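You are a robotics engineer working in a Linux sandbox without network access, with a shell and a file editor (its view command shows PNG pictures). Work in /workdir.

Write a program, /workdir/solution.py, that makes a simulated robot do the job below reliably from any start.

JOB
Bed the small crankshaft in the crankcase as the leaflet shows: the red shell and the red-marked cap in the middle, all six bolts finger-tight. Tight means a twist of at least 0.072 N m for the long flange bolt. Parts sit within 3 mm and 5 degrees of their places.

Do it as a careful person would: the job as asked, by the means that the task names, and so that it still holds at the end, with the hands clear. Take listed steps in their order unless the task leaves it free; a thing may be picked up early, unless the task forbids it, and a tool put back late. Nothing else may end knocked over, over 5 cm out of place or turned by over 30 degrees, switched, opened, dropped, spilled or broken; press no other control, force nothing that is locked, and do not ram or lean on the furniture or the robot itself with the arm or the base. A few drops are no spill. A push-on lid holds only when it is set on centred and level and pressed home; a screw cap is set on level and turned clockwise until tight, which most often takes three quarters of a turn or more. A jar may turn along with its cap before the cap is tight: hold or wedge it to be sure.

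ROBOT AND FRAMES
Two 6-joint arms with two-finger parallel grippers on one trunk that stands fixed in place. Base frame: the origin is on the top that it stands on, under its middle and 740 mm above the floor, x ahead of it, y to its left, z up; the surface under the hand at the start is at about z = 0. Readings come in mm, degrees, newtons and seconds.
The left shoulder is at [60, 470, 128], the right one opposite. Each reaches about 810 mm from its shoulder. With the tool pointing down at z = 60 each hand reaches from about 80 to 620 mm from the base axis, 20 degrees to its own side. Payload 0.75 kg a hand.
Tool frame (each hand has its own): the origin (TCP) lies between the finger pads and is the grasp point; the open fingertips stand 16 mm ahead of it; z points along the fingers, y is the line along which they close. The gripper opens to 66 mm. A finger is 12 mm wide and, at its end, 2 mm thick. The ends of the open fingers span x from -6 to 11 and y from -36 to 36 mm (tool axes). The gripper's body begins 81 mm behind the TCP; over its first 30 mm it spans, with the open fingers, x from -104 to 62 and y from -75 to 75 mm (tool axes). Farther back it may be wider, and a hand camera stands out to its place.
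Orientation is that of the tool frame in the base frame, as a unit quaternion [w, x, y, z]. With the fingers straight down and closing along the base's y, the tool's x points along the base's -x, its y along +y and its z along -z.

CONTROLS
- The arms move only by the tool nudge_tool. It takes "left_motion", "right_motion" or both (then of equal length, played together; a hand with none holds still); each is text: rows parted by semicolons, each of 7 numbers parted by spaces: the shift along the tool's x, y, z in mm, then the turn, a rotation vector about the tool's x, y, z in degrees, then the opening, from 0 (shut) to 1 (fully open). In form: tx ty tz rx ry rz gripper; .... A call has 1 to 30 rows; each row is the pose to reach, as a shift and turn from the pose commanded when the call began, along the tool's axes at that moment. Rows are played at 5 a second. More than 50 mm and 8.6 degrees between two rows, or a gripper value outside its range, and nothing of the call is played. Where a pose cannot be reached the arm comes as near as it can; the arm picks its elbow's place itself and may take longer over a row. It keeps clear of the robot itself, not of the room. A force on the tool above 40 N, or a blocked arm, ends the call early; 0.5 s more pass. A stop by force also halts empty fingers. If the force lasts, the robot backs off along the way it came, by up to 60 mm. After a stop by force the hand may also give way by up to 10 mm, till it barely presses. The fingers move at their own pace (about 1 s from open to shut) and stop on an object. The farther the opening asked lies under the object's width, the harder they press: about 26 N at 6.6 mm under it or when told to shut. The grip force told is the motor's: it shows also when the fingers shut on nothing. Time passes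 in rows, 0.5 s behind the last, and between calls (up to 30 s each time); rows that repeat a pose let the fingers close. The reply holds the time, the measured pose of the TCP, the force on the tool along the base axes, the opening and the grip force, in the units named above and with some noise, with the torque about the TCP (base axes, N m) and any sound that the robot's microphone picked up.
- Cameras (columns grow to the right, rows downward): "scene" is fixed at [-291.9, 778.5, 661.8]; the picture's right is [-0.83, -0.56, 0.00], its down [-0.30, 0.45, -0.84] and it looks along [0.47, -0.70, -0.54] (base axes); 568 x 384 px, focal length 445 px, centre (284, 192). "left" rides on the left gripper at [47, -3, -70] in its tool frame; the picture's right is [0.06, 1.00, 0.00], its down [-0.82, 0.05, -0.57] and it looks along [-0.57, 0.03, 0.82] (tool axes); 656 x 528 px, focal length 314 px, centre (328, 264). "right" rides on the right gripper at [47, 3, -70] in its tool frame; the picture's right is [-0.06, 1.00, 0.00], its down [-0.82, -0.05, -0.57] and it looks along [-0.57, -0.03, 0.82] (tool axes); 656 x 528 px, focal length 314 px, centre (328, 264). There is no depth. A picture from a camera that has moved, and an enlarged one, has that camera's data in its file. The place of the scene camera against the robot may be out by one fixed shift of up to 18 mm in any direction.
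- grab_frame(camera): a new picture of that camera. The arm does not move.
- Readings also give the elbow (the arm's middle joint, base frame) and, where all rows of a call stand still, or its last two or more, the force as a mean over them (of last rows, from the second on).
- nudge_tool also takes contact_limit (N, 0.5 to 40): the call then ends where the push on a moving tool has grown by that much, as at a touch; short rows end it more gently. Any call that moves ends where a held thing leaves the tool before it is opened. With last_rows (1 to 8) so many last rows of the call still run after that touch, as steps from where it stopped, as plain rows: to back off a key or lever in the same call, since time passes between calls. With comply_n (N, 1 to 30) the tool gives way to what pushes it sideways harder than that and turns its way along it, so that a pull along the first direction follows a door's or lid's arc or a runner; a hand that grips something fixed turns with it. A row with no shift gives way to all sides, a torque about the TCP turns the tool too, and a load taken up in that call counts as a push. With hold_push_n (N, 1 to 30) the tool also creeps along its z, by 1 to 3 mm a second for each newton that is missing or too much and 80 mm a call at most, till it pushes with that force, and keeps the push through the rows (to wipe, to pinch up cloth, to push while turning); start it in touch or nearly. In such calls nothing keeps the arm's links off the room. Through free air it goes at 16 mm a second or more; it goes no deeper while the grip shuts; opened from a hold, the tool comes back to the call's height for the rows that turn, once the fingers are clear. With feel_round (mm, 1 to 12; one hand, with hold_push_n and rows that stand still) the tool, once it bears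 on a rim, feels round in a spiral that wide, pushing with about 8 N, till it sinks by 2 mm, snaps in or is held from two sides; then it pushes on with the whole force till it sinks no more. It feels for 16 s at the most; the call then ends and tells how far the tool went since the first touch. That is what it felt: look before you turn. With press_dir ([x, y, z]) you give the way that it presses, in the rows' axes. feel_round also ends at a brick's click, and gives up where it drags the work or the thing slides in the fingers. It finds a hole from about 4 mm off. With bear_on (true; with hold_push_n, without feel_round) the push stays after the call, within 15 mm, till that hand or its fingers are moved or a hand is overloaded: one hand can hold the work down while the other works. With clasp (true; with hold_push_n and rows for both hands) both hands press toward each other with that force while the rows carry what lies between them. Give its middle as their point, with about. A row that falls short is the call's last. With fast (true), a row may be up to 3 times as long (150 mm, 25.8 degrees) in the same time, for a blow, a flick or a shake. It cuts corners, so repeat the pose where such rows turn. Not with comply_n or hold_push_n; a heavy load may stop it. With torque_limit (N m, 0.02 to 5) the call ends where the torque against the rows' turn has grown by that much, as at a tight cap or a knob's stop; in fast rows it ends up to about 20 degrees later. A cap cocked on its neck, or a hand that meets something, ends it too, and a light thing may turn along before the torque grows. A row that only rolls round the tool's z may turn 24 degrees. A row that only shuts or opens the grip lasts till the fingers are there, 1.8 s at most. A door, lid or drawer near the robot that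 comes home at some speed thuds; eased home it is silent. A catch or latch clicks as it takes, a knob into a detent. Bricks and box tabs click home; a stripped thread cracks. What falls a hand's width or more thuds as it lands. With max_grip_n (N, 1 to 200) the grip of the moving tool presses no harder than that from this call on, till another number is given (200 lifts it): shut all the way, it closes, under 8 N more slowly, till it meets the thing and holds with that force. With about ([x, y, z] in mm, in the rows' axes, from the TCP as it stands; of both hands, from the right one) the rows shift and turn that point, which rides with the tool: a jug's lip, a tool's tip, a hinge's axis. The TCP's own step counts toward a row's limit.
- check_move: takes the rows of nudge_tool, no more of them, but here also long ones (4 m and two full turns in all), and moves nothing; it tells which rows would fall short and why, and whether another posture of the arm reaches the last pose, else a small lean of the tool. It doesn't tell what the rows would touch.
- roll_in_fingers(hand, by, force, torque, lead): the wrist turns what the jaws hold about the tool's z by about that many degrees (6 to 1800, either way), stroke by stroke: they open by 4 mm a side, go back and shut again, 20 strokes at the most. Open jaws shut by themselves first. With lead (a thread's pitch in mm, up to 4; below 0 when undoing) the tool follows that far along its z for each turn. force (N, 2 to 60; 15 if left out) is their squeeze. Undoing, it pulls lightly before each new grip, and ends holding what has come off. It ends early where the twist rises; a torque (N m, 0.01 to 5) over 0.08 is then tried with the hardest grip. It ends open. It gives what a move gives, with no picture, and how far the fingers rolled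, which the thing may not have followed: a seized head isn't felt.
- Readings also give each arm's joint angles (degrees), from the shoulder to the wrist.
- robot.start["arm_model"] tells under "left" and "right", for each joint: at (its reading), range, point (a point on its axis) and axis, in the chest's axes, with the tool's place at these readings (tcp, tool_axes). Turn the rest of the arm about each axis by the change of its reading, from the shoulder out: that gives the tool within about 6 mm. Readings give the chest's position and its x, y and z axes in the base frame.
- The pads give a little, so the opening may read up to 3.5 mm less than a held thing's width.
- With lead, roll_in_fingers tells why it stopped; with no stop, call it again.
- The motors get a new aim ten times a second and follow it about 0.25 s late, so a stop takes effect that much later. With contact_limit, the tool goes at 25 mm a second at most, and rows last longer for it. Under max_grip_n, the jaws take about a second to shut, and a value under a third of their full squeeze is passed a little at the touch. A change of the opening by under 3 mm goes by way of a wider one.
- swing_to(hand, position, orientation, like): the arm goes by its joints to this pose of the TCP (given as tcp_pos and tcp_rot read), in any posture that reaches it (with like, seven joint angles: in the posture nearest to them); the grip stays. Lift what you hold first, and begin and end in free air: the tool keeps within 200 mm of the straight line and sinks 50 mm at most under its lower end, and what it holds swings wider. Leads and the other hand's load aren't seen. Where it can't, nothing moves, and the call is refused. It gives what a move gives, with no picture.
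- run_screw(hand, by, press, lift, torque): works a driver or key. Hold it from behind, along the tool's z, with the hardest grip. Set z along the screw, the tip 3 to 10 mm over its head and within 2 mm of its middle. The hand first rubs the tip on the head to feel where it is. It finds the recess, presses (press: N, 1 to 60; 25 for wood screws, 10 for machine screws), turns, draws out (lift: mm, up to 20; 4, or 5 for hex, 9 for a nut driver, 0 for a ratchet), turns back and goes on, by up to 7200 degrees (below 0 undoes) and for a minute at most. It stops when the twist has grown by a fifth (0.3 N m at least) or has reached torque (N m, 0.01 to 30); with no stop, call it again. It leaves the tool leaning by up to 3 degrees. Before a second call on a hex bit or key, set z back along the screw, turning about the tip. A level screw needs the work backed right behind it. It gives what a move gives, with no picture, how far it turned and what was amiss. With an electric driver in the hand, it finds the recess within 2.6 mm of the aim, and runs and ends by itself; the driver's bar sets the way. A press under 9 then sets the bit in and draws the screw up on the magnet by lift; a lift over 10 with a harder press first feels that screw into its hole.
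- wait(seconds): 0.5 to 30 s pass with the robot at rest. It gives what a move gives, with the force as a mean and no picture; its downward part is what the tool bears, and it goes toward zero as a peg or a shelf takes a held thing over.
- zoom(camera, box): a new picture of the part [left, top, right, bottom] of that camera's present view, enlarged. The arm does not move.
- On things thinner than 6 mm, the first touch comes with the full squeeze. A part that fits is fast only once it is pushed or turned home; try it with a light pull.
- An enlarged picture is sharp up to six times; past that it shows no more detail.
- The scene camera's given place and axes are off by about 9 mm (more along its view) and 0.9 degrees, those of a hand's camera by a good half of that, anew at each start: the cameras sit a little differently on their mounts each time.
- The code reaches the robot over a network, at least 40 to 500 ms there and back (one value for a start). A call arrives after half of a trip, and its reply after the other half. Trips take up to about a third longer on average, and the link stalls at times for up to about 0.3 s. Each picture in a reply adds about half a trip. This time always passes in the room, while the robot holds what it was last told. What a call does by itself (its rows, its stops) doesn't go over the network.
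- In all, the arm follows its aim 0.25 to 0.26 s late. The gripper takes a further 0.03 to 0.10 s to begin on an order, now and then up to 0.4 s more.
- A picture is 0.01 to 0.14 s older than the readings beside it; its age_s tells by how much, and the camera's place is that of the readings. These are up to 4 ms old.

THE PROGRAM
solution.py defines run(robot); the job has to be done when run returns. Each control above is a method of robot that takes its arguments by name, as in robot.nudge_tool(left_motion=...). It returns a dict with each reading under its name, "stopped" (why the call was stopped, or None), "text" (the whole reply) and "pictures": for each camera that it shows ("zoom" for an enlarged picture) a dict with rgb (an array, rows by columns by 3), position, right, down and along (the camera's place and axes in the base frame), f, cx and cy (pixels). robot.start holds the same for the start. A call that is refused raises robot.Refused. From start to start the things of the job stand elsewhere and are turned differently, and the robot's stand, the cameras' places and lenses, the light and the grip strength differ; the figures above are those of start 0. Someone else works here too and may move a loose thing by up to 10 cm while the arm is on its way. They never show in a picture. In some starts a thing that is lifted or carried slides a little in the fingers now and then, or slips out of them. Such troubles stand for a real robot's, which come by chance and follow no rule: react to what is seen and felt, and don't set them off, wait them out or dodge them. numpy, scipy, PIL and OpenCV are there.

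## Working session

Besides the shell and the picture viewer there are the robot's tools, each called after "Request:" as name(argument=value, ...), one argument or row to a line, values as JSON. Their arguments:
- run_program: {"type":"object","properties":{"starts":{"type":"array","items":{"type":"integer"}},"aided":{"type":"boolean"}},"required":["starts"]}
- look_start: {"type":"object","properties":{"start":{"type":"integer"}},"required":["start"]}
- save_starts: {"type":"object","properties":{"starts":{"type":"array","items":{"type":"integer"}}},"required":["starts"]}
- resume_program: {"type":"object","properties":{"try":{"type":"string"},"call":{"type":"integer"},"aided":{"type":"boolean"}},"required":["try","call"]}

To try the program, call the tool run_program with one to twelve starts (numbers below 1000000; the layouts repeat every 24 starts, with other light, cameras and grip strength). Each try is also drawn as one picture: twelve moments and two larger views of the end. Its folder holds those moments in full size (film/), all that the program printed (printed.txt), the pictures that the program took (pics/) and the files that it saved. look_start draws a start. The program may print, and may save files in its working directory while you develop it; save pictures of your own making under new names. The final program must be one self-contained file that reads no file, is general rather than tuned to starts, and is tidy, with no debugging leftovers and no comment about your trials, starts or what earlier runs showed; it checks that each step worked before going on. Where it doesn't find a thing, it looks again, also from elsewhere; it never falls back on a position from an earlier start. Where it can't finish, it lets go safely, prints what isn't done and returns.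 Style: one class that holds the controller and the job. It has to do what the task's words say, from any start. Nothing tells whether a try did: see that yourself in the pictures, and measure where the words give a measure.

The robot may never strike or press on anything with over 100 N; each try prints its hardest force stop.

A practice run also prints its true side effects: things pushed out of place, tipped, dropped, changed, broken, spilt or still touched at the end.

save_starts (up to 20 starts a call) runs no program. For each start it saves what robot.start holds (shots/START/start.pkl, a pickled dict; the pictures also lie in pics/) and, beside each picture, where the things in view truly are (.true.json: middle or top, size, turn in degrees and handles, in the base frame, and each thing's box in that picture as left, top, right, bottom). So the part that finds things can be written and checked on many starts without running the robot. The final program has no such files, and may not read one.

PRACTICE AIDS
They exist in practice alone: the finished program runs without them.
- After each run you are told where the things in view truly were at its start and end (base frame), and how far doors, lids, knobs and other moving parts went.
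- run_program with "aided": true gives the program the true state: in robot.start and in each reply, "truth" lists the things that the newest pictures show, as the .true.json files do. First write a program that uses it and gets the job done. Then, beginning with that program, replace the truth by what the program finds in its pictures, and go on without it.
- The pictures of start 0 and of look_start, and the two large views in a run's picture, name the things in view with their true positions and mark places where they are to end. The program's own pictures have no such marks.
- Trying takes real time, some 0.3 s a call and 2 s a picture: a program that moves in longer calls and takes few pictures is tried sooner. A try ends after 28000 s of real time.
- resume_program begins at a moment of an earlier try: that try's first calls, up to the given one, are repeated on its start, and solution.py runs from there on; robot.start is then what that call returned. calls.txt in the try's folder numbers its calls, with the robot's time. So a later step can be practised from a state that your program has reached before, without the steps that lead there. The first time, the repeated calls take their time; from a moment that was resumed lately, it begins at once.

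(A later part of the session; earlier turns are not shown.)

```bash
cd /workdir && ls -la . src tools runs | head -120
```

```text
.:
total 104
drwxr-xr-x  9 agent agent  4096 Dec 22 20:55 .
drwxr-xr-x 22 root  root   4096 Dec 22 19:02 ..
-rwxr-xr-x  1 agent agent   211 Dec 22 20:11 build.sh
-rw-r--r--  1 agent agent  2717 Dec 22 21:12 exp.py
-rw-r--r--  1 agent agent  2065 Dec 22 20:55 exp0.py
drwxr-xr-x  2 agent agent  4096 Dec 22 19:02 pics
drwxr-xr-x 18 agent agent  4096 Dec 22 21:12 runs
drwxr-xr-x 26 agent agent  4096 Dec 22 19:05 shots
-rw-r--r--  1 agent agent 47473 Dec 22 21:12 solution.py
drwxr-xr-x  2 agent agent  4096 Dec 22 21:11 src
drwxr-xr-x  3 agent agent  4096 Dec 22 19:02 start0
drwxr-xr-x  3 agent agent  4096 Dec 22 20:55 tools
drwxr-xr-x  2 agent agent  4096 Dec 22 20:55 view

runs:
total 72
drwxr-xr-x 18 agent agent 4096 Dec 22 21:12 .
drwxr-xr-x  9 agent agent 4096 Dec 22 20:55 ..
drwxr-xr-x  3 agent agent 4096 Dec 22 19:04 002_start1
drwxr-xr-x  4 agent agent 4096 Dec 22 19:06 004_start5
drwxr-xr-x  4 agent agent 4096 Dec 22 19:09 005_start5
drwxr-xr-x  4 agent agent 4096 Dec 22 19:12 006_start7
drwxr-xr-x  4 agent agent 4096 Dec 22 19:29 007_start7
drwxr-xr-x  4 agent agent 4096 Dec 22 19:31 008_start7
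drwxr-xr-x  4 agent agent 4096 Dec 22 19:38 009_start2
drwxr-xr-x  4 agent agent 4096 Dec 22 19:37 009_start7
drwxr-xr-x  4 agent agent 4096 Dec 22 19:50 010_start2
drwxr-xr-x  4 agent agent 4096 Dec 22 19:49 010_start7
drwxr-xr-x  4 agent agent 4096 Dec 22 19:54 011_start7
drwxr-xr-x  4 agent agent 4096 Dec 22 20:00 012_start7
drwxr-xr-x  4 agent agent 4096 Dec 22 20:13 013_start3
drwxr-xr-x  4 agent agent 4096 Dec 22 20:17 014_start3
drwxr-xr-x  4 agent agent 4096 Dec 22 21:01 015_start3
drwxr-xr-x  4 agent agent 4096 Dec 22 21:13 016_start3

src:
total 64
drwxr-xr-x 2 agent agent  4096 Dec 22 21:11 .
drwxr-xr-x 9 agent agent  4096 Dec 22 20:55 ..
-rw-r--r-- 1 agent agent  2138 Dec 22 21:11 dev_tail.py
-rw-r--r-- 1 agent agent  1503 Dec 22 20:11 p1_geometry.py
-rw-r--r-- 1 agent agent  9442 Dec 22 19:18 p2_edges.py
-rw-r--r-- 1 agent agent  8127 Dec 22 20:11 p3_models.py
-rw-r--r-- 1 agent agent  6324 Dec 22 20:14 p4_search.py
-rw-r--r-- 1 agent agent  3164 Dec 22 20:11 p5_arm.py
-rw-r--r-- 1 agent agent 11744 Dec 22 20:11 p6_control.py
-rw-r--r-- 1 agent agent  2314 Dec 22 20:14 p7_handling.py

tools:
total 68
drwxr-xr-x 3 agent agent 4096 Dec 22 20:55 .
drwxr-xr-x 9 agent agent 4096 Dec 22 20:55 ..
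drwxr-xr-x 2 agent agent 4096 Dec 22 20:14 __pycache__
-rw-r--r-- 1 agent agent 1675 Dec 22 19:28 armdata.py
-rw-r--r-- 1 agent agent 2676 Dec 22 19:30 armfit.py
-rw-r--r-- 1 agent agent 2800 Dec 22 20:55 core.py
-rw-r--r-- 1 agent agent 3093 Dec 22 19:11 dev.py
-rw-r--r-- 1 agent agent 1496 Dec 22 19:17 fit0.py
-rw-r--r-- 1 agent agent 3431 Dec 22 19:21 fitcrank.py
-rw-r--r-- 1 agent agent 3044 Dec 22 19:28 fitfingers.py
-rw-r--r-- 1 agent agent 1964 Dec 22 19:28 fitfingers0.py
-rw-r--r-- 1 agent agent 5624 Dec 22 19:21 fitparts.py
-rw-r--r-- 1 agent agent 1818 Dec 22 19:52 fuse.py
-rw-r--r-- 1 agent agent  599 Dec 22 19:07 geo.py
-rw-r--r-- 1 agent agent  619 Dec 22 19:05 mont.py
-rw-r--r-- 1 agent agent  237 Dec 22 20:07 truth.py
```

```bash
cd /workdir && cat src/p1_geometry.py src/p2_edges.py src/p3_models.py
```

```text
import itertools

import cv2
import numpy as np
from scipy import ndimage
from scipy.optimize import least_squares
from scipy.spatial import ConvexHull
from scipy.spatial.transform import Rotation

X, Y, Z = np.eye(3)


# ---------------------------------------------------------------- rigid motions (mm, degrees)

def rot(vector):
    return Rotation.from_rotvec(np.radians(vector)).as_matrix()


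def rotvec(matrix):
    return np.degrees(Rotation.from_matrix(matrix[:3, :3]).as_rotvec())


def pose(position=(0, 0, 0), rotation=np.eye(3)):
    out = np.eye(4)
    out[:3, :3], out[:3, 3] = rotation, position
    return out


def shift(x=0.0, y=0.0, z=0.0):
    return pose((x, y, z))


def turn(x=0.0, y=0.0, z=0.0):
    return pose(rotation=rot((x, y, z)))


def twist(six):
    return pose(six[:3], rot(six[3:]))


def untwist(matrix):
    return np.r_[matrix[:3, 3], rotvec(matrix)]


def inv(matrix):
    return pose(-matrix[:3, :3].T @ matrix[:3, 3], matrix[:3, :3].T)


def apply(matrix, points):
    return np.asarray(points, float) @ matrix[:3, :3].T + matrix[:3, 3]


def unit(vectors):
    vectors = np.asarray(vectors, float)
    return vectors / np.maximum(np.linalg.norm(vectors, axis=-1, keepdims=True), 1e-9)


def heading(vector):
    return float(np.degrees(np.arctan2(vector[1], vector[0])))


def wrap(angle, period=360.0):
    return (angle + period / 2) % period - period / 2


def angle_between(a, b):
    return float(np.degrees(np.arccos(np.clip(unit(a) @ unit(b), -1, 1))))


# ---------------------------------------------------------------- edge models
# An edge is an array of samples: point (3), tangent (3), outward direction (3), the normal of
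# a face that must look at the camera (3; zero for none) and the cue by which it shows (1).

ANY, DARK, BRIGHT, WARM = range(4)


def samples(points, tangents, outward, facing, cue):
    count = len(points)
    return np.hstack([points] + [np.broadcast_to(np.asarray(v, float), (count, 3))
                                 for v in (tangents, outward, facing)] + [np.full((count, 1), cue)])


def line(start, end, outward=(0, 0, 0), facing=(0, 0, 0), cue=ANY, step=1.5):
    start, end = np.array(start, float), np.array(end, float)
    count = max(2, int(round(np.linalg.norm(end - start) / step)))
    along = (np.arange(count)[:, None] + 0.5) / count
    return samples(start + along * (end - start), unit(end - start), outward, facing, cue)


def arc(centre, radius, u=X, v=Y, span=(0, 360), facing=(0, 0, 0), cue=ANY, outward=None, step=1.2):
    count = max(4, int(round(np.radians(span[1] - span[0]) * radius / step)))
    angle = np.radians(span[0] + (span[1] - span[0]) * (np.arange(count)[:, None] + 0.5) / count)
    radial = np.cos(angle) * u + np.sin(angle) * v
    return samples(centre + radius * radial, np.cos(angle) * v - np.sin(angle) * u,
                   radial if outward is None else outward, facing, cue)


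def solid(corners):
    """A convex body that hides what lies behind it, as the planes of its faces."""
    return np.unique(ConvexHull(np.array(corners, float)).equations.round(4), axis=0)


def box(xs, ys, zs):
    return solid(list(itertools.product(xs, ys, zs)))


def rod(start, end, radius, sides=12):
    start, end = np.array(start, float), np.array(end, float)
    u = unit(np.cross(end - start, (0.3, 0.5, 0.7)))
    v = unit(np.cross(end - start, u))
    angle = np.arange(sides)[:, None] * 2 * np.pi / sides
    ring = radius * (np.cos(angle) * u + np.sin(angle) * v)
    return solid(np.vstack([start + ring, end + ring]))


def shape(edges, solids=(), rounds=()):
    """rounds are cylinders (start, end, radius, cue), whose outlines depend on the view."""
    return {"edges": np.vstack(edges), "solids": list(solids), "rounds": list(rounds)}


def hidden(points, eye, solids, margin=0.35):
    """Which of the points lie behind one of the solids, seen from the eye."""
    out = np.zeros(len(points), bool)
    for planes in solids:
        at_eye = planes[:, :3] @ eye + planes[:, 3] + margin
        rate = (points - eye) @ planes[:, :3].T
        rate[np.abs(rate) < 1e-9] = 1e-9
        crossing = -at_eye / rate
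        enter = np.where(rate < 0, crossing, 0).max(1)
        leave = np.where(rate > 0, crossing, 1).min(1)
        out |= np.maximum(enter, 0) < np.minimum(leave, 1)
    return out


def project(picture, points):
    """Pixels of points given in the camera's frame."""
    depth = np.maximum(points[..., 2:], 1.0)
    return points[..., :2] / depth * picture["f"] + (picture["cx"], picture["cy"])


def in_frame(picture, pixels, border=3):
    rows, columns = picture["rgb"].shape[:2]
    return ((pixels > border) & (pixels < (columns - 1 - border, rows - 1 - border))).all(-1)


def visible_edges(picture, model, place, others=()):
    """The model's samples that show when it lies at place (camera frame) among the others."""
    eye = inv(place)[:3, 3]
    edges = [model["edges"]]
    for start, end, radius, cue in model["rounds"]:
        start, end = np.array(start, float), np.array(end, float)
        axis = unit(end - start)
        sight = eye - start - axis * ((eye - start) @ axis)
        near = radius / max(np.linalg.norm(sight), 1e-6)
        if near < 0.9:
            for side in (-1, 1):
                out = near * unit(sight) + side * np.sqrt(1 - near ** 2) * np.cross(axis, unit(sight))
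                edges.append(line(start + radius * out, end + radius * out, out, cue=cue, step=1.0))
    edges = np.vstack(edges)
    seen = apply(place, edges[:, :3])
    keep = (seen[:, 2] > 20) & in_frame(picture, project(picture, seen))
    sight = unit(eye - edges[:, :3])
    keep &= (np.abs(edges[:, 9:12]).sum(1) == 0) | ((edges[:, 9:12] * sight).sum(1) > 0.1)
    keep &= np.abs((edges[:, 3:6] * sight).sum(1)) < 0.97
    edges = edges[keep]
    edges = edges[~hidden(edges[:, :3], eye, model["solids"])]
    for other, where in others:
        edges = edges[~hidden(apply(inv(where) @ place, edges[:, :3]), inv(where)[:3, 3],
                              other["solids"], margin=other.get("margin", 0.35))]
    return edges


def edge_geometry(picture, edges, place):
    """Pixel, outward normal in the picture and camera-frame point of each sample."""
    seen = apply(place, edges[:, :3])
    pixels = project(picture, seen)
    tangent = unit(project(picture, apply(place, edges[:, :3] + 0.2 * edges[:, 3:6])) - pixels)
    normal = tangent[:, ::-1] * (1, -1)
    outward = project(picture, apply(place, edges[:, :3] + 0.2 * edges[:, 6:9])) - pixels
    return pixels, normal * np.where((normal * outward).sum(1) < 0, -1, 1)[:, None], seen


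def edge_strength(picture, pixels, normals, cues, reach):
    """How strongly an edge of each sample's cue shows at -reach..reach pixels along its normal."""
    if "tone" not in picture:
        picture["tone"] = np.sqrt(cv2.GaussianBlur(picture["rgb"].astype(np.float32), (0, 0), 0.7) + 4)
    steps = np.arange(-reach - 1, reach + 2)
    profile = 0
    for aside in (-1.5, 0, 1.5):
        grid = (pixels[:, None] + steps[:, None] * normals[:, None]
                + aside * (normals[:, ::-1] * (1, -1))[:, None]).astype(np.float32)
        profile = profile + cv2.remap(picture["tone"], grid, None, cv2.INTER_LINEAR,
                                      borderMode=cv2.BORDER_REPLICATE) / 3
    slope = profile[:, 2:] - profile[:, :-2]
    light = slope.mean(2)
    by_cue = np.stack([np.sqrt((slope ** 2).mean(2)), light, -light, slope[..., 2] - slope[..., 0]])
    return np.maximum(by_cue[cues.astype(int), np.arange(len(cues))], 0)


def match_edges(picture, edges, place, reach):
    """For each sample the offset (pixels) of the likeliest edge nearby and its weight."""
    pixels, normals, seen = edge_geometry(picture, edges, place)
    strength = edge_strength(picture, pixels, normals, edges[:, 12], int(np.ceil(reach)) + 1)
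    before, middle, after = strength[:, :-2], strength[:, 1:-1], strength[:, 2:]
    offsets = np.arange(middle.shape[1]) - middle.shape[1] // 2
    offsets = offsets + np.clip(0.5 * (before - after) / np.minimum(before - 2 * middle + after, -1e-6), -0.5, 0.5)
    worth = np.where((middle >= before) & (middle > after) & (middle > 0.22), middle / (middle + 1.0), 0)
    best = (worth * np.exp(-0.7 * (offsets / reach) ** 2)).argmax(1)
    rows = np.arange(len(edges))
    return offsets[rows, best], worth[rows, best], normals, seen


def edge_jacobian(picture, edges, place, normals, seen):
    """Pixels moved along each normal for a twist of the model in its own frame."""
    along = np.c_[normals, -(normals * seen[:, :2]).sum(1) / seen[:, 2]] * picture["f"] / seen[:, 2:]
    along = along @ place[:3, :3]
    return np.hstack([along, np.radians(np.cross(edges[:, :3], along))])


def fit_model(pictures, model, guess, spread, reach=2.5, others=(), prior=None):
    """Draws a model onto its edges in pictures that share one camera frame.

    spread is how far (mm, degrees, in the model's frame) the pose may lie from the prior,
    reach how far (mm) edges are looked for at first. Gives the pose, the share of the samples
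    that found their edge, their number and the pose's information matrix."""
    place = guess.copy()
    prior = guess if prior is None else prior
    stiff = np.diag(1 / np.array(spread, float) ** 2)
    share, count, information = 0.0, 0, stiff
    for stage in np.geomspace(reach, min(reach, 0.5), 4):
        shown = [(p, visible_edges(p, model, place, others)) for p in pictures]
        shown = [(p, edges) for p, edges in shown if len(edges)]
        count = sum(len(edges) for _, edges in shown)
        if count < 12:
            return place, 0.0, count, stiff
        for _ in range(3):
            rows = []
            for picture, edges in shown:
                scale = picture["f"] / np.median(apply(place, edges[:, :3])[:, 2])
                pixels = max(stage * scale, 2.0)
                offset, worth, normals, seen = match_edges(picture, edges, place, pixels)
                rows.append(np.c_[edge_jacobian(picture, edges, place, normals, seen), offset, worth,
                                  np.full((len(edges), 3), (pixels, np.hypot(0.25 * scale, 0.7), 0.3 * scale + 0.4))])
            rows = np.vstack(rows)
            jacobian, (offset, worth, pixels, noise, tolerance) = rows[:, :6], rows[:, 6:].T
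            step = np.zeros(6)
            for _ in range(4):
                miss = offset - jacobian @ step
                weight = worth / (1 + (miss / (0.4 * pixels)) ** 2) ** 2 / noise ** 2
                information = jacobian.T @ (jacobian * weight[:, None]) + stiff
                step = np.linalg.solve(information, jacobian.T @ (weight * offset)
                                       - stiff @ untwist(inv(prior) @ place))
            place = place @ twist(step)
            share = float(np.mean((worth > 0) & (np.abs(offset - jacobian @ step) < tolerance)))
    return place, share, count, information


# ---------------------------------------------------------------- the parts
# All frames have y along the crankshaft and z up. The crankcase's origin is the middle of the
# middle bearing, on the parting plane; the flywheel end is -y and the label lies at -x.

SADDLES = (-66.0, 0.0, 66.0)
BOLT_X = 26.5
CASE_HOLES = np.array([(x, y, 0) for y in SADDLES for x in (-BOLT_X, BOLT_X)]
                      + [(x, y, 0) for y in (-66, -33, 0, 33, 66) for x in (-54.5, 54.5)], float)


def crankcase_shape():
    edges = [arc(hole, 4.0 if index < 6 else 2.5, cue=DARK) for index, hole in enumerate(CASE_HOLES)]
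    solids = []
    for y in SADDLES:
        half = 9 if y else 11
        edges += [arc((0, y + side * half, 0), 17, X, -Z, (5, 175), step=2.5) for side in (-1, 1)]
        for s in (-1, 1):
            solids += [box((s * 36.3, s * 50.2), (y - half, y + half), (-1, 5)),
                       box((s * 17, s * 44), (y - half, y + half), (-30, 0))]
            edges += [line((s * 18, y + side * half, 0), (s * 35, y + side * half, 0), step=2) for side in (-1, 1)]
    for s in (-1, 1):
        solids.append(box((s * 44, s * 59), (-75, 75), (-6, 0)))
        edges.append(line((s * 59, -70, 0), (s * 59, 70, 0), step=3))
        edges += [line((s * 44, side * 13, 0), (s * 44, side * 55, 0), step=2.5) for side in (-1, 1)]
    return shape(edges, solids)


def outline(half_x, half_y, height, corner=5):
    """The top rim of a holder's plate."""
    return [edge for s in (-1, 1) for edge in (
        line((s * half_x, corner - half_y, height), (s * half_x, half_y - corner, height), s * X, cue=BRIGHT, step=2.5),
        line((corner - half_x, s * half_y, height), (half_x - corner, s * half_y, height), s * Y, cue=BRIGHT, step=2.5))]


def shell_shape(half):
    """The origin is on the axis; the open side is up."""
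    edges = []
    for s in (-1, 1):
        edges += [arc((0, s * half, 0), 15.2, X, -Z, (3, 177), -s * Y, WARM, s * Y),
                  arc((0, s * half, 0), 15.35, X, -Z, (3, 177), s * Y, WARM),
                  line((s * 15.2, 1 - half, 0), (s * 15.2, half - 1, 0), s * X, cue=WARM, step=1),
                  line((s * 17, 1 - half, 0), (s * 17, half - 1, 0))]
    solids = [solid([(r * np.cos(b), y, -r * np.sin(b)) for r in (15.6, 17) for y in (-half, half)
                     for b in np.radians(np.clip((a - 4, a + 26), 0, 180))]) for a in np.arange(0, 180, 22.5)]
    return shape(edges, solids)


def shell_holder_shape():
    solids = [box((-21, 21), (y - 5.5, y + 5.5), (7, 13)) for y in (-52, 0, 52)]
    solids += [box((s * 16, s * 21), (y - 5.5, y + 5.5), (7, 24.5)) for y in (-52, 0, 52) for s in (-1, 1)]
    return shape(outline(26, 72, 7), solids)


def crankshaft_shape():
    """The origin is the middle of the middle journal; the flange is at -y, the keyway on top."""
    edges, solids, rounds = [], [], []
    corner, tangent = 57.7, 72.4
    for s in (-1, 1):
        pin = -s * X
        flank = np.cos(np.radians(tangent)) * pin + np.sin(np.radians(tangent)) * Z
        profile = [31 * (np.sin(a) * Z - np.cos(a) * pin) for a in np.radians(np.linspace(-corner, corner, 9))]
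        profile += [15 * pin + 15.5 * (np.sin(a) * Z + np.cos(a) * pin)
                    for a in np.radians(np.linspace(-tangent, tangent, 9))]
        for inner, outer in ((11.5, 20.5), (46.5, 55.4)):
            solids.append(solid([point + s * y * Y for point in profile for y in (inner + 0.5, outer - 0.5)]))
            edges.append(line(profile[8] + s * (inner + 1) * Y, profile[8] + s * (outer - 1) * Y))
            for y, chamfer in ((inner, 1), (inner + 1, 0), (outer - 1, 0), (outer, 1)):
                edges += [arc(s * y * Y, 31 - chamfer, -pin, Z, (2 - corner, corner - 2), step=2),
                          arc(s * y * Y + 15 * pin, 15.5 - chamfer, pin, Z, (-tangent, tangent), step=2),
                          line(s * y * Y + profile[8] - chamfer * flank,
                               s * y * Y + 15 * pin + (15.5 - chamfer) * flank, step=2)]
        rounds += [(15 * pin + s * 20.5 * Y, 15 * pin + s * 46.5 * Y, 12, ANY), (s * 55.4 * Y, s * 78 * Y, 15, ANY)]
    rounds += [(-11.5 * Y, 11.5 * Y, 15, ANY), (-78 * Y, -85 * Y, 22.5, ANY), (78 * Y, 104 * Y, 11, ANY)]
    for start, end, radius, _ in rounds:
        solids.append(rod(start, end, radius, 16))
        edges += [arc(start, radius, X, Z, step=2), arc(end, radius, X, Z, step=2)]
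    return shape(edges, solids, rounds)


def cap_shape(half, marked):
    """The origin is on the bearing's axis, in the face that the cap stands on."""
    arch = half - 0.8
    edges = []
    solids = [solid([(s * x, t * arch, z) for s in (-1, 1) for t in (-1, 1)
                     for x, z in ((18.8, 14), (18.8, 24.7), (6, 28.5))])]
    for s in (-1, 1):
        solids.append(box((s * 16, s * 36), (-half, half), (0, 14)))
        solids.append(box((s * 18.3, s * 36), (-half, half), (0, 27.8)))
        edges += [arc((s * BOLT_X, 0, 28), 5, cue=DARK, step=0.9),
                  line((s * 35.45, 2 - half, 28), (s * 35.45, half - 2, 28)),
                  line((s * 18.85, 2 - half, 28), (s * 18.85, half - 2, 28), -s * X, cue=BRIGHT),
                  line((s * 36, 2 - half, 0), (s * 36, half - 2, 0), facing=s * X),
                  line((-6, s * arch, 28.5), (6, s * arch, 28.5)),
                  arc((0, s * half, 0), 15.15, X, Z, (10, 170), s * Y, step=2)]
        for t in (-1, 1):
            edges += [line((s * 20, t * (half - 0.55), 28), (s * 34, t * (half - 0.55), 28)),
                      line((s * 20, t * half, 0), (s * 34, t * half, 0), facing=t * Y),
                      line((s * 17.8, t * arch, 25), (s * 6, t * arch, 28.5)),
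                      line((s * 35.8, t * (half - 0.2), 2), (s * 35.8, t * (half - 0.2), 26), facing=s * X, step=2.5)]
        if marked:
            edges += [line((s * 7, -6, 28.6), (s * 7, 6, 28.6), s * X, cue=WARM),
                      line((-5, s * 7.5, 28.6), (5, s * 7.5, 28.6), s * Y, cue=WARM)]
    return shape(edges, solids)


def bolt_shape():
    """The origin is under the flange; two flats of the head face along y."""
    angle = np.radians(np.arange(7) * 60)
    corners = np.c_[np.cos(angle), np.sin(angle), 0 * angle] * 6.5 / np.cos(np.pi / 6)
    edges = [line(0.98 * a + 11.3 * Z, 0.98 * b + 11.3 * Z, unit(a + b), step=1) for a, b in zip(corners, corners[1:])]
    edges += [arc(0.9 * Z, 8.3, cue=DARK, step=1), arc(-37.7 * Z, 3.3, cue=DARK, step=0.7)]
    solids = [solid([corner + z * Z for corner in corners[:6] for z in (1.8, 11.7)]),
              rod(0 * Z, 1.8 * Z, 8.3, 16), rod(-38 * Z, 0 * Z, 3.6)]
    return shape(edges, solids, [(-37 * Z, 0 * Z, 3.6, DARK)])


def finger_shape(gap):
    """Both fingers in the tool frame: the outline that the hand's camera sees."""
    edges, solids = [], []
    for s, y, thick in ((-1, gap / 2 - 0.07, 1.76), (1, gap / 2 - 0.07, 1.53)):
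        def corner(near, outer, back):
            return (8.4 + 0.2 * back if near else -1.5 - 0.36 * back,
                    s * (y + thick + 0.445 * back if outer else y + 0.1 * back), 16 - back)
        edges += [line(corner(1, 0, 0), corner(0, 0, 0), -s * Y, cue=DARK, step=0.7),
                  line(corner(1, 0, 0), corner(1, 1, 0), Z, cue=DARK, step=0.4),
                  line(corner(1, 1, 1), corner(1, 1, 30), s * Y, cue=DARK, step=1),
                  line(corner(0, 0, 1), corner(0, 0, 35), -s * Y, cue=DARK, step=1)]
        solids += [solid([corner(near, outer, back) for near in (0, 1) for outer in (0, 1) for back in (0, 85)]),
                   box((0, 22), (s * (y + 8), s * (y + 60)), (-65, -32))]
    return {**shape(edges), "hiders": {"solids": solids, "margin": -0.8}}


CASE = crankcase_shape()
SHAPES = {"red shell": shell_shape(10.8), "copper shell": shell_shape(8.8), "crankshaft": crankshaft_shape(),
          "wide cap": cap_shape(10.5, True), "narrow cap": cap_shape(8.5, False), "bolt": bolt_shape(),
          "shell holder": shell_holder_shape(),
          "crankshaft holder": shape(outline(36, 85, 7)),
          "bolt holder": shape(outline(42, 66, 30), [box((-42, 42), (-66, 66), (0, 30))])}
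```

```bash
cd /workdir && cat src/p4_search.py src/p5_arm.py
```

```text
# ---------------------------------------------------------------- finding things in a picture

def plan_view(picture, camera, height, centre, half, scale):
    """The picture laid onto a level plane: colours, what it covers, and x and y of its pixels."""
    steps = np.arange(-half, half, 1 / scale)
    xs, ys = np.meshgrid(centre[0] + steps, centre[1] + steps)
    seen = apply(inv(camera), np.dstack([xs, ys, np.full_like(xs, height)]))
    pixels = project(picture, seen)
    smooth = cv2.GaussianBlur(picture["rgb"].astype(np.float32), (0, 0), 0.6)
    colours = cv2.remap(smooth, pixels.astype(np.float32), None, cv2.INTER_LINEAR, borderMode=cv2.BORDER_REPLICATE)
    return colours, in_frame(picture, pixels, 1) & (seen[..., 2] > 20), xs, ys


def dark_spots(picture, camera, height, centre, half, radius, least=0.22):
    """Round dark spots of about this radius on a level plane: rows of x, y, z and contrast."""
    scale = 6 / radius
    colours, covered, xs, ys = plan_view(picture, camera, height, centre, half, scale)
    light = colours.max(2)
    inner, near = cv2.GaussianBlur(light, (0, 0), 2.2), cv2.GaussianBlur(light, (0, 0), 1.0)
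    ring = np.sort([np.roll(near, (round(8.6 * np.sin(a)), round(8.6 * np.cos(a))), (0, 1))
                    for a in np.arange(12) * np.pi / 6], axis=0)
    contrast = np.where(covered, (ring[1] + ring[5] - 2 * inner) / (ring[1] + ring[5] + 16), 0)
    contrast = cv2.GaussianBlur(np.where(ring[1] > 1.15 * inner, contrast, 0).astype(np.float32), (0, 0), 1.2)
    peaks = (contrast == ndimage.maximum_filter(contrast, 11)) & (contrast > least)
    spots = np.c_[xs[peaks], ys[peaks], np.full(peaks.sum(), height), contrast[peaks]]
    return spots[np.argsort(-spots[:, 3])]


def fit_points(picture, points, pixels, place, spread, tolerances):
    """Draws model points onto the nearest of the pixels; gives the pose and how many matched."""
    prior, stiff, close = place.copy(), np.diag(1 / np.array(spread, float) ** 2), []
    for tolerance in tolerances:
        seen = apply(place, points)
        gaps = (pixels[None] - project(picture, seen)[:, None]) * seen[:, 2, None, None] / picture["f"]
        nearest = np.linalg.norm(gaps, axis=2).argmin(1)
        gaps = gaps[np.arange(len(points)), nearest]
        close = np.linalg.norm(gaps, axis=1) < tolerance
        if close.sum() < 2:
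            break
        jacobian = np.vstack([edge_jacobian(picture, points[close], place, np.tile(axis, (close.sum(), 1)), seen[close])
                              * seen[close, 2:] / picture["f"] for axis in np.eye(2)])
        place = place @ twist(np.linalg.solve(jacobian.T @ jacobian + stiff, jacobian.T @ gaps[close].T.ravel()
                                              - stiff @ untwist(inv(prior) @ place)))
    return place, int(np.sum(close))


def find_crankcase(picture, camera, others):
    """The crankcase's pose in the camera's frame, from its holes; either end may come first."""
    large = dark_spots(picture, camera, 70, (150, 0), 190, 4.0)[:16]
    small = dark_spots(picture, camera, 70, (150, 0), 190, 2.5, 0.15)[:40]
    pixels = project(picture, apply(inv(camera), np.vstack([large, small])[:, :3]))
    trials = []
    for a, b in itertools.combinations(large[:, :3], 2):
        size = np.linalg.norm(a - b) / (2 * BOLT_X)
        if 0.75 < size < 1.3:
            for y in SADDLES:
                place = inv(camera) @ pose((a + b) / 2, rot(Z * heading(b - a)))
                place[:3, 3] /= size
                trials.append(fit_points(picture, CASE_HOLES, pixels, place @ shift(y=-y),
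                                         (20, 20, 20, 4, 4, 5), (7, 7, 5, 4, 3, 2, 1.5)))
    fits = [fit_model([picture], CASE, place, (5, 5, 8, 3, 3, 3), 2.0, others)
            for place, count in sorted(trials, key=lambda trial: -trial[1])[:4] if count >= 6]
    fits = [fit for fit in fits if fit[1] > 0.6 and fit[2] > 200]
    return max(fits, key=lambda fit: fit[1] * fit[2]) if fits else None


def direction_maps(picture, shrink):
    """For eight directions, how strongly an edge across that direction shows near each pixel."""
    maps = picture.setdefault("maps", {})
    if shrink not in maps:
        small = cv2.resize(picture["rgb"].astype(np.float32), None, fx=1 / shrink, fy=1 / shrink,
                           interpolation=cv2.INTER_AREA)
        tone = np.sqrt(cv2.GaussianBlur(small, (0, 0), 0.6) + 4)
        across, down = (cv2.Sobel(tone, -1, *order) / 4 for order in ((1, 0), (0, 1)))
        whole = np.sqrt((across ** 2 + down ** 2).mean(2)) + 1e-6
        layers = []
        for angle in np.arange(8) * np.pi / 8:
            along = np.sqrt(((across * np.cos(angle) + down * np.sin(angle)) ** 2).mean(2))
            layer = ((along / whole) ** 8 * whole ** 2 / (whole ** 2 + 0.5)).astype(np.float32)
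            layers.append(cv2.GaussianBlur(cv2.dilate(layer, np.ones((2, 2))), (0, 0), 0.9))
        maps[shrink] = np.array(layers) - 0.8 * np.mean(layers, axis=0)
    return maps[shrink]


def sweep(picture, model, places, offsets, others=(), step=2.0, count=3):
    """The poses whose edges lie best on the picture's, among the places moved by each of the offsets.

    All is in the camera's frame; step is the offsets' spacing."""
    scale = picture["f"] / max(places[0][2, 3], 50)
    shrink = max(1, int(round(scale * step / 2.6)))
    maps, found = direction_maps(picture, shrink), []
    for place in places:
        edges = visible_edges(picture, model, place, others)
        if len(edges) < 12:
            continue
        _, normals, seen = edge_geometry(picture, edges[::len(edges) // 160 + 1], place)
        layers = np.round(np.arctan2(normals[:, 1], normals[:, 0]) * 8 / np.pi).astype(int) % 8
        pixels = ((project(picture, seen + offsets[:, None]) + 0.5) / shrink + 0.5).astype(int)
        pixels = np.clip(pixels, 0, np.array(maps.shape[:0:-1]) - 1)
        scores = maps[layers, pixels[..., 1], pixels[..., 0]].mean(1)
        found.append((scores.max(), pose(offsets[scores.argmax()]) @ place))
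    return sorted(found, key=lambda entry: -entry[0])[:count]


def grid(first, second, half, step):
    """Offsets in the plane of two directions."""
    steps = np.arange(-half, half + step / 2, step)
    return np.array([a * first + b * second for a in steps for b in steps])


# ---------------------------------------------------------------- the arms
# Joint angles: waist, shoulder, elbow, forearm roll, wrist bend, wrist roll.

HANDS = ("left", "right")
SIDE = {"left": 1, "right": -1}
SHOULDER = {hand: np.array((60.0, 470.0 * SIDE[hand], 128.0)) for hand in HANDS}
JOINT_SIGNS = {"left": np.array((-1, 1, 1, -1, 1, -1)), "right": np.ones(6)}
LINKS = (((0, 0, 0), Z), ((0, 0, 0), Y), ((59.5, 0, 300), Y), ((0, 0, 300), Z), ((0, 0, 0), Y), ((0, 0, 0), Z))
UPPER_ARM, FOREARM, WRIST_TO_TOOL = np.hypot(59.5, 300), 300.0, 200.0
LONGEST_REACH = 592.0
FULL_GAP = 66.0
FINGERTIP = np.array((3.4, 0.0, 16.0))


def joint_frames(hand, joints):
    frames = [pose(SHOULDER[hand])]
    for (link, axis), angle in zip(LINKS, joints):
        frames.append(frames[-1] @ pose(link, rot(axis * angle)))
    return frames[1:]


def tool_pose(hand, joints):
    return joint_frames(hand, joints)[-1] @ shift(z=WRIST_TO_TOOL)


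def tool_jacobian(hand, joints):
    """Shift and turn of the tool, along the base axes, for a degree of each joint."""
    frames = joint_frames(hand, joints)
    tool = apply(frames[-1], WRIST_TO_TOOL * Z)
    axes = [frame[:3, :3] @ axis for frame, (_, axis) in zip(frames, LINKS)]
    return np.array([np.r_[np.radians(np.cross(axis, tool - frame[:3, 3])), axis]
                     for frame, axis in zip(frames, axes)]).T


def to_wrist(hand, tool):
    return apply(tool, -WRIST_TO_TOOL * Z) - SHOULDER[hand]


def joints_for(hand, tool):
    wrist = to_wrist(hand, tool)
    bend = np.arccos(np.clip((wrist @ wrist - UPPER_ARM ** 2 - FOREARM ** 2) / (2 * UPPER_ARM * FOREARM), -1, 1))
    crook = np.arccos(300 / UPPER_ARM)
    shoulder = (np.arctan2(np.hypot(*wrist[:2]), wrist[2]) - crook
                - np.arctan2(FOREARM * np.sin(bend), UPPER_ARM + FOREARM * np.cos(bend)))
    arm = np.r_[heading(wrist), np.degrees((shoulder, bend + crook))]
    rest = (rot(Z * arm[0]) @ rot(Y * (arm[1] + arm[2]))).T @ tool[:3, :3]
    return np.r_[arm, Rotation.from_matrix(rest).as_euler("ZYZ", degrees=True)]


def within_reach(hand, tool):
    joints = joints_for(hand, tool)
    return (260 < np.linalg.norm(to_wrist(hand, tool)) < LONGEST_REACH
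            and abs(joints[3]) < 100 and 15 < joints[4] < 120 and abs(joints[5]) < 166)


def sag_and_friction(hand, joints):
    """How far gravity pulls each joint past its aim, and how far friction lets it trail."""
    out = np.hypot(*(joint_frames(hand, joints)[-1][:2, 3] - SHOULDER[hand][:2]))
    return (np.array((0, 0.0032 * out - 0.42, 0.5, 0, 0, 0)),
            np.array((0.28, 0.22 + 0.0007 * out, 0.38, 0.14, 0.1, 0.21)))


def pointing_down(position, yaw=0.0, pitch=0.0):
    """At yaw 0 the camera is on the robot's side of the fingers; a pitch turns it further down."""
    return pose(position, rot(Z * yaw) @ rot(Y * (180 + pitch)))


def pose_error(wanted, actual):
    return np.r_[wanted[:3, 3] - actual[:3, 3], rotvec(wanted[:3, :3] @ actual[:3, :3].T)]


def camera_reading(picture):
    axes = np.stack([picture["right"], picture["down"], picture["along"]], axis=1)
    return pose(picture["position"], Rotation.from_matrix(axes).as_matrix())
```

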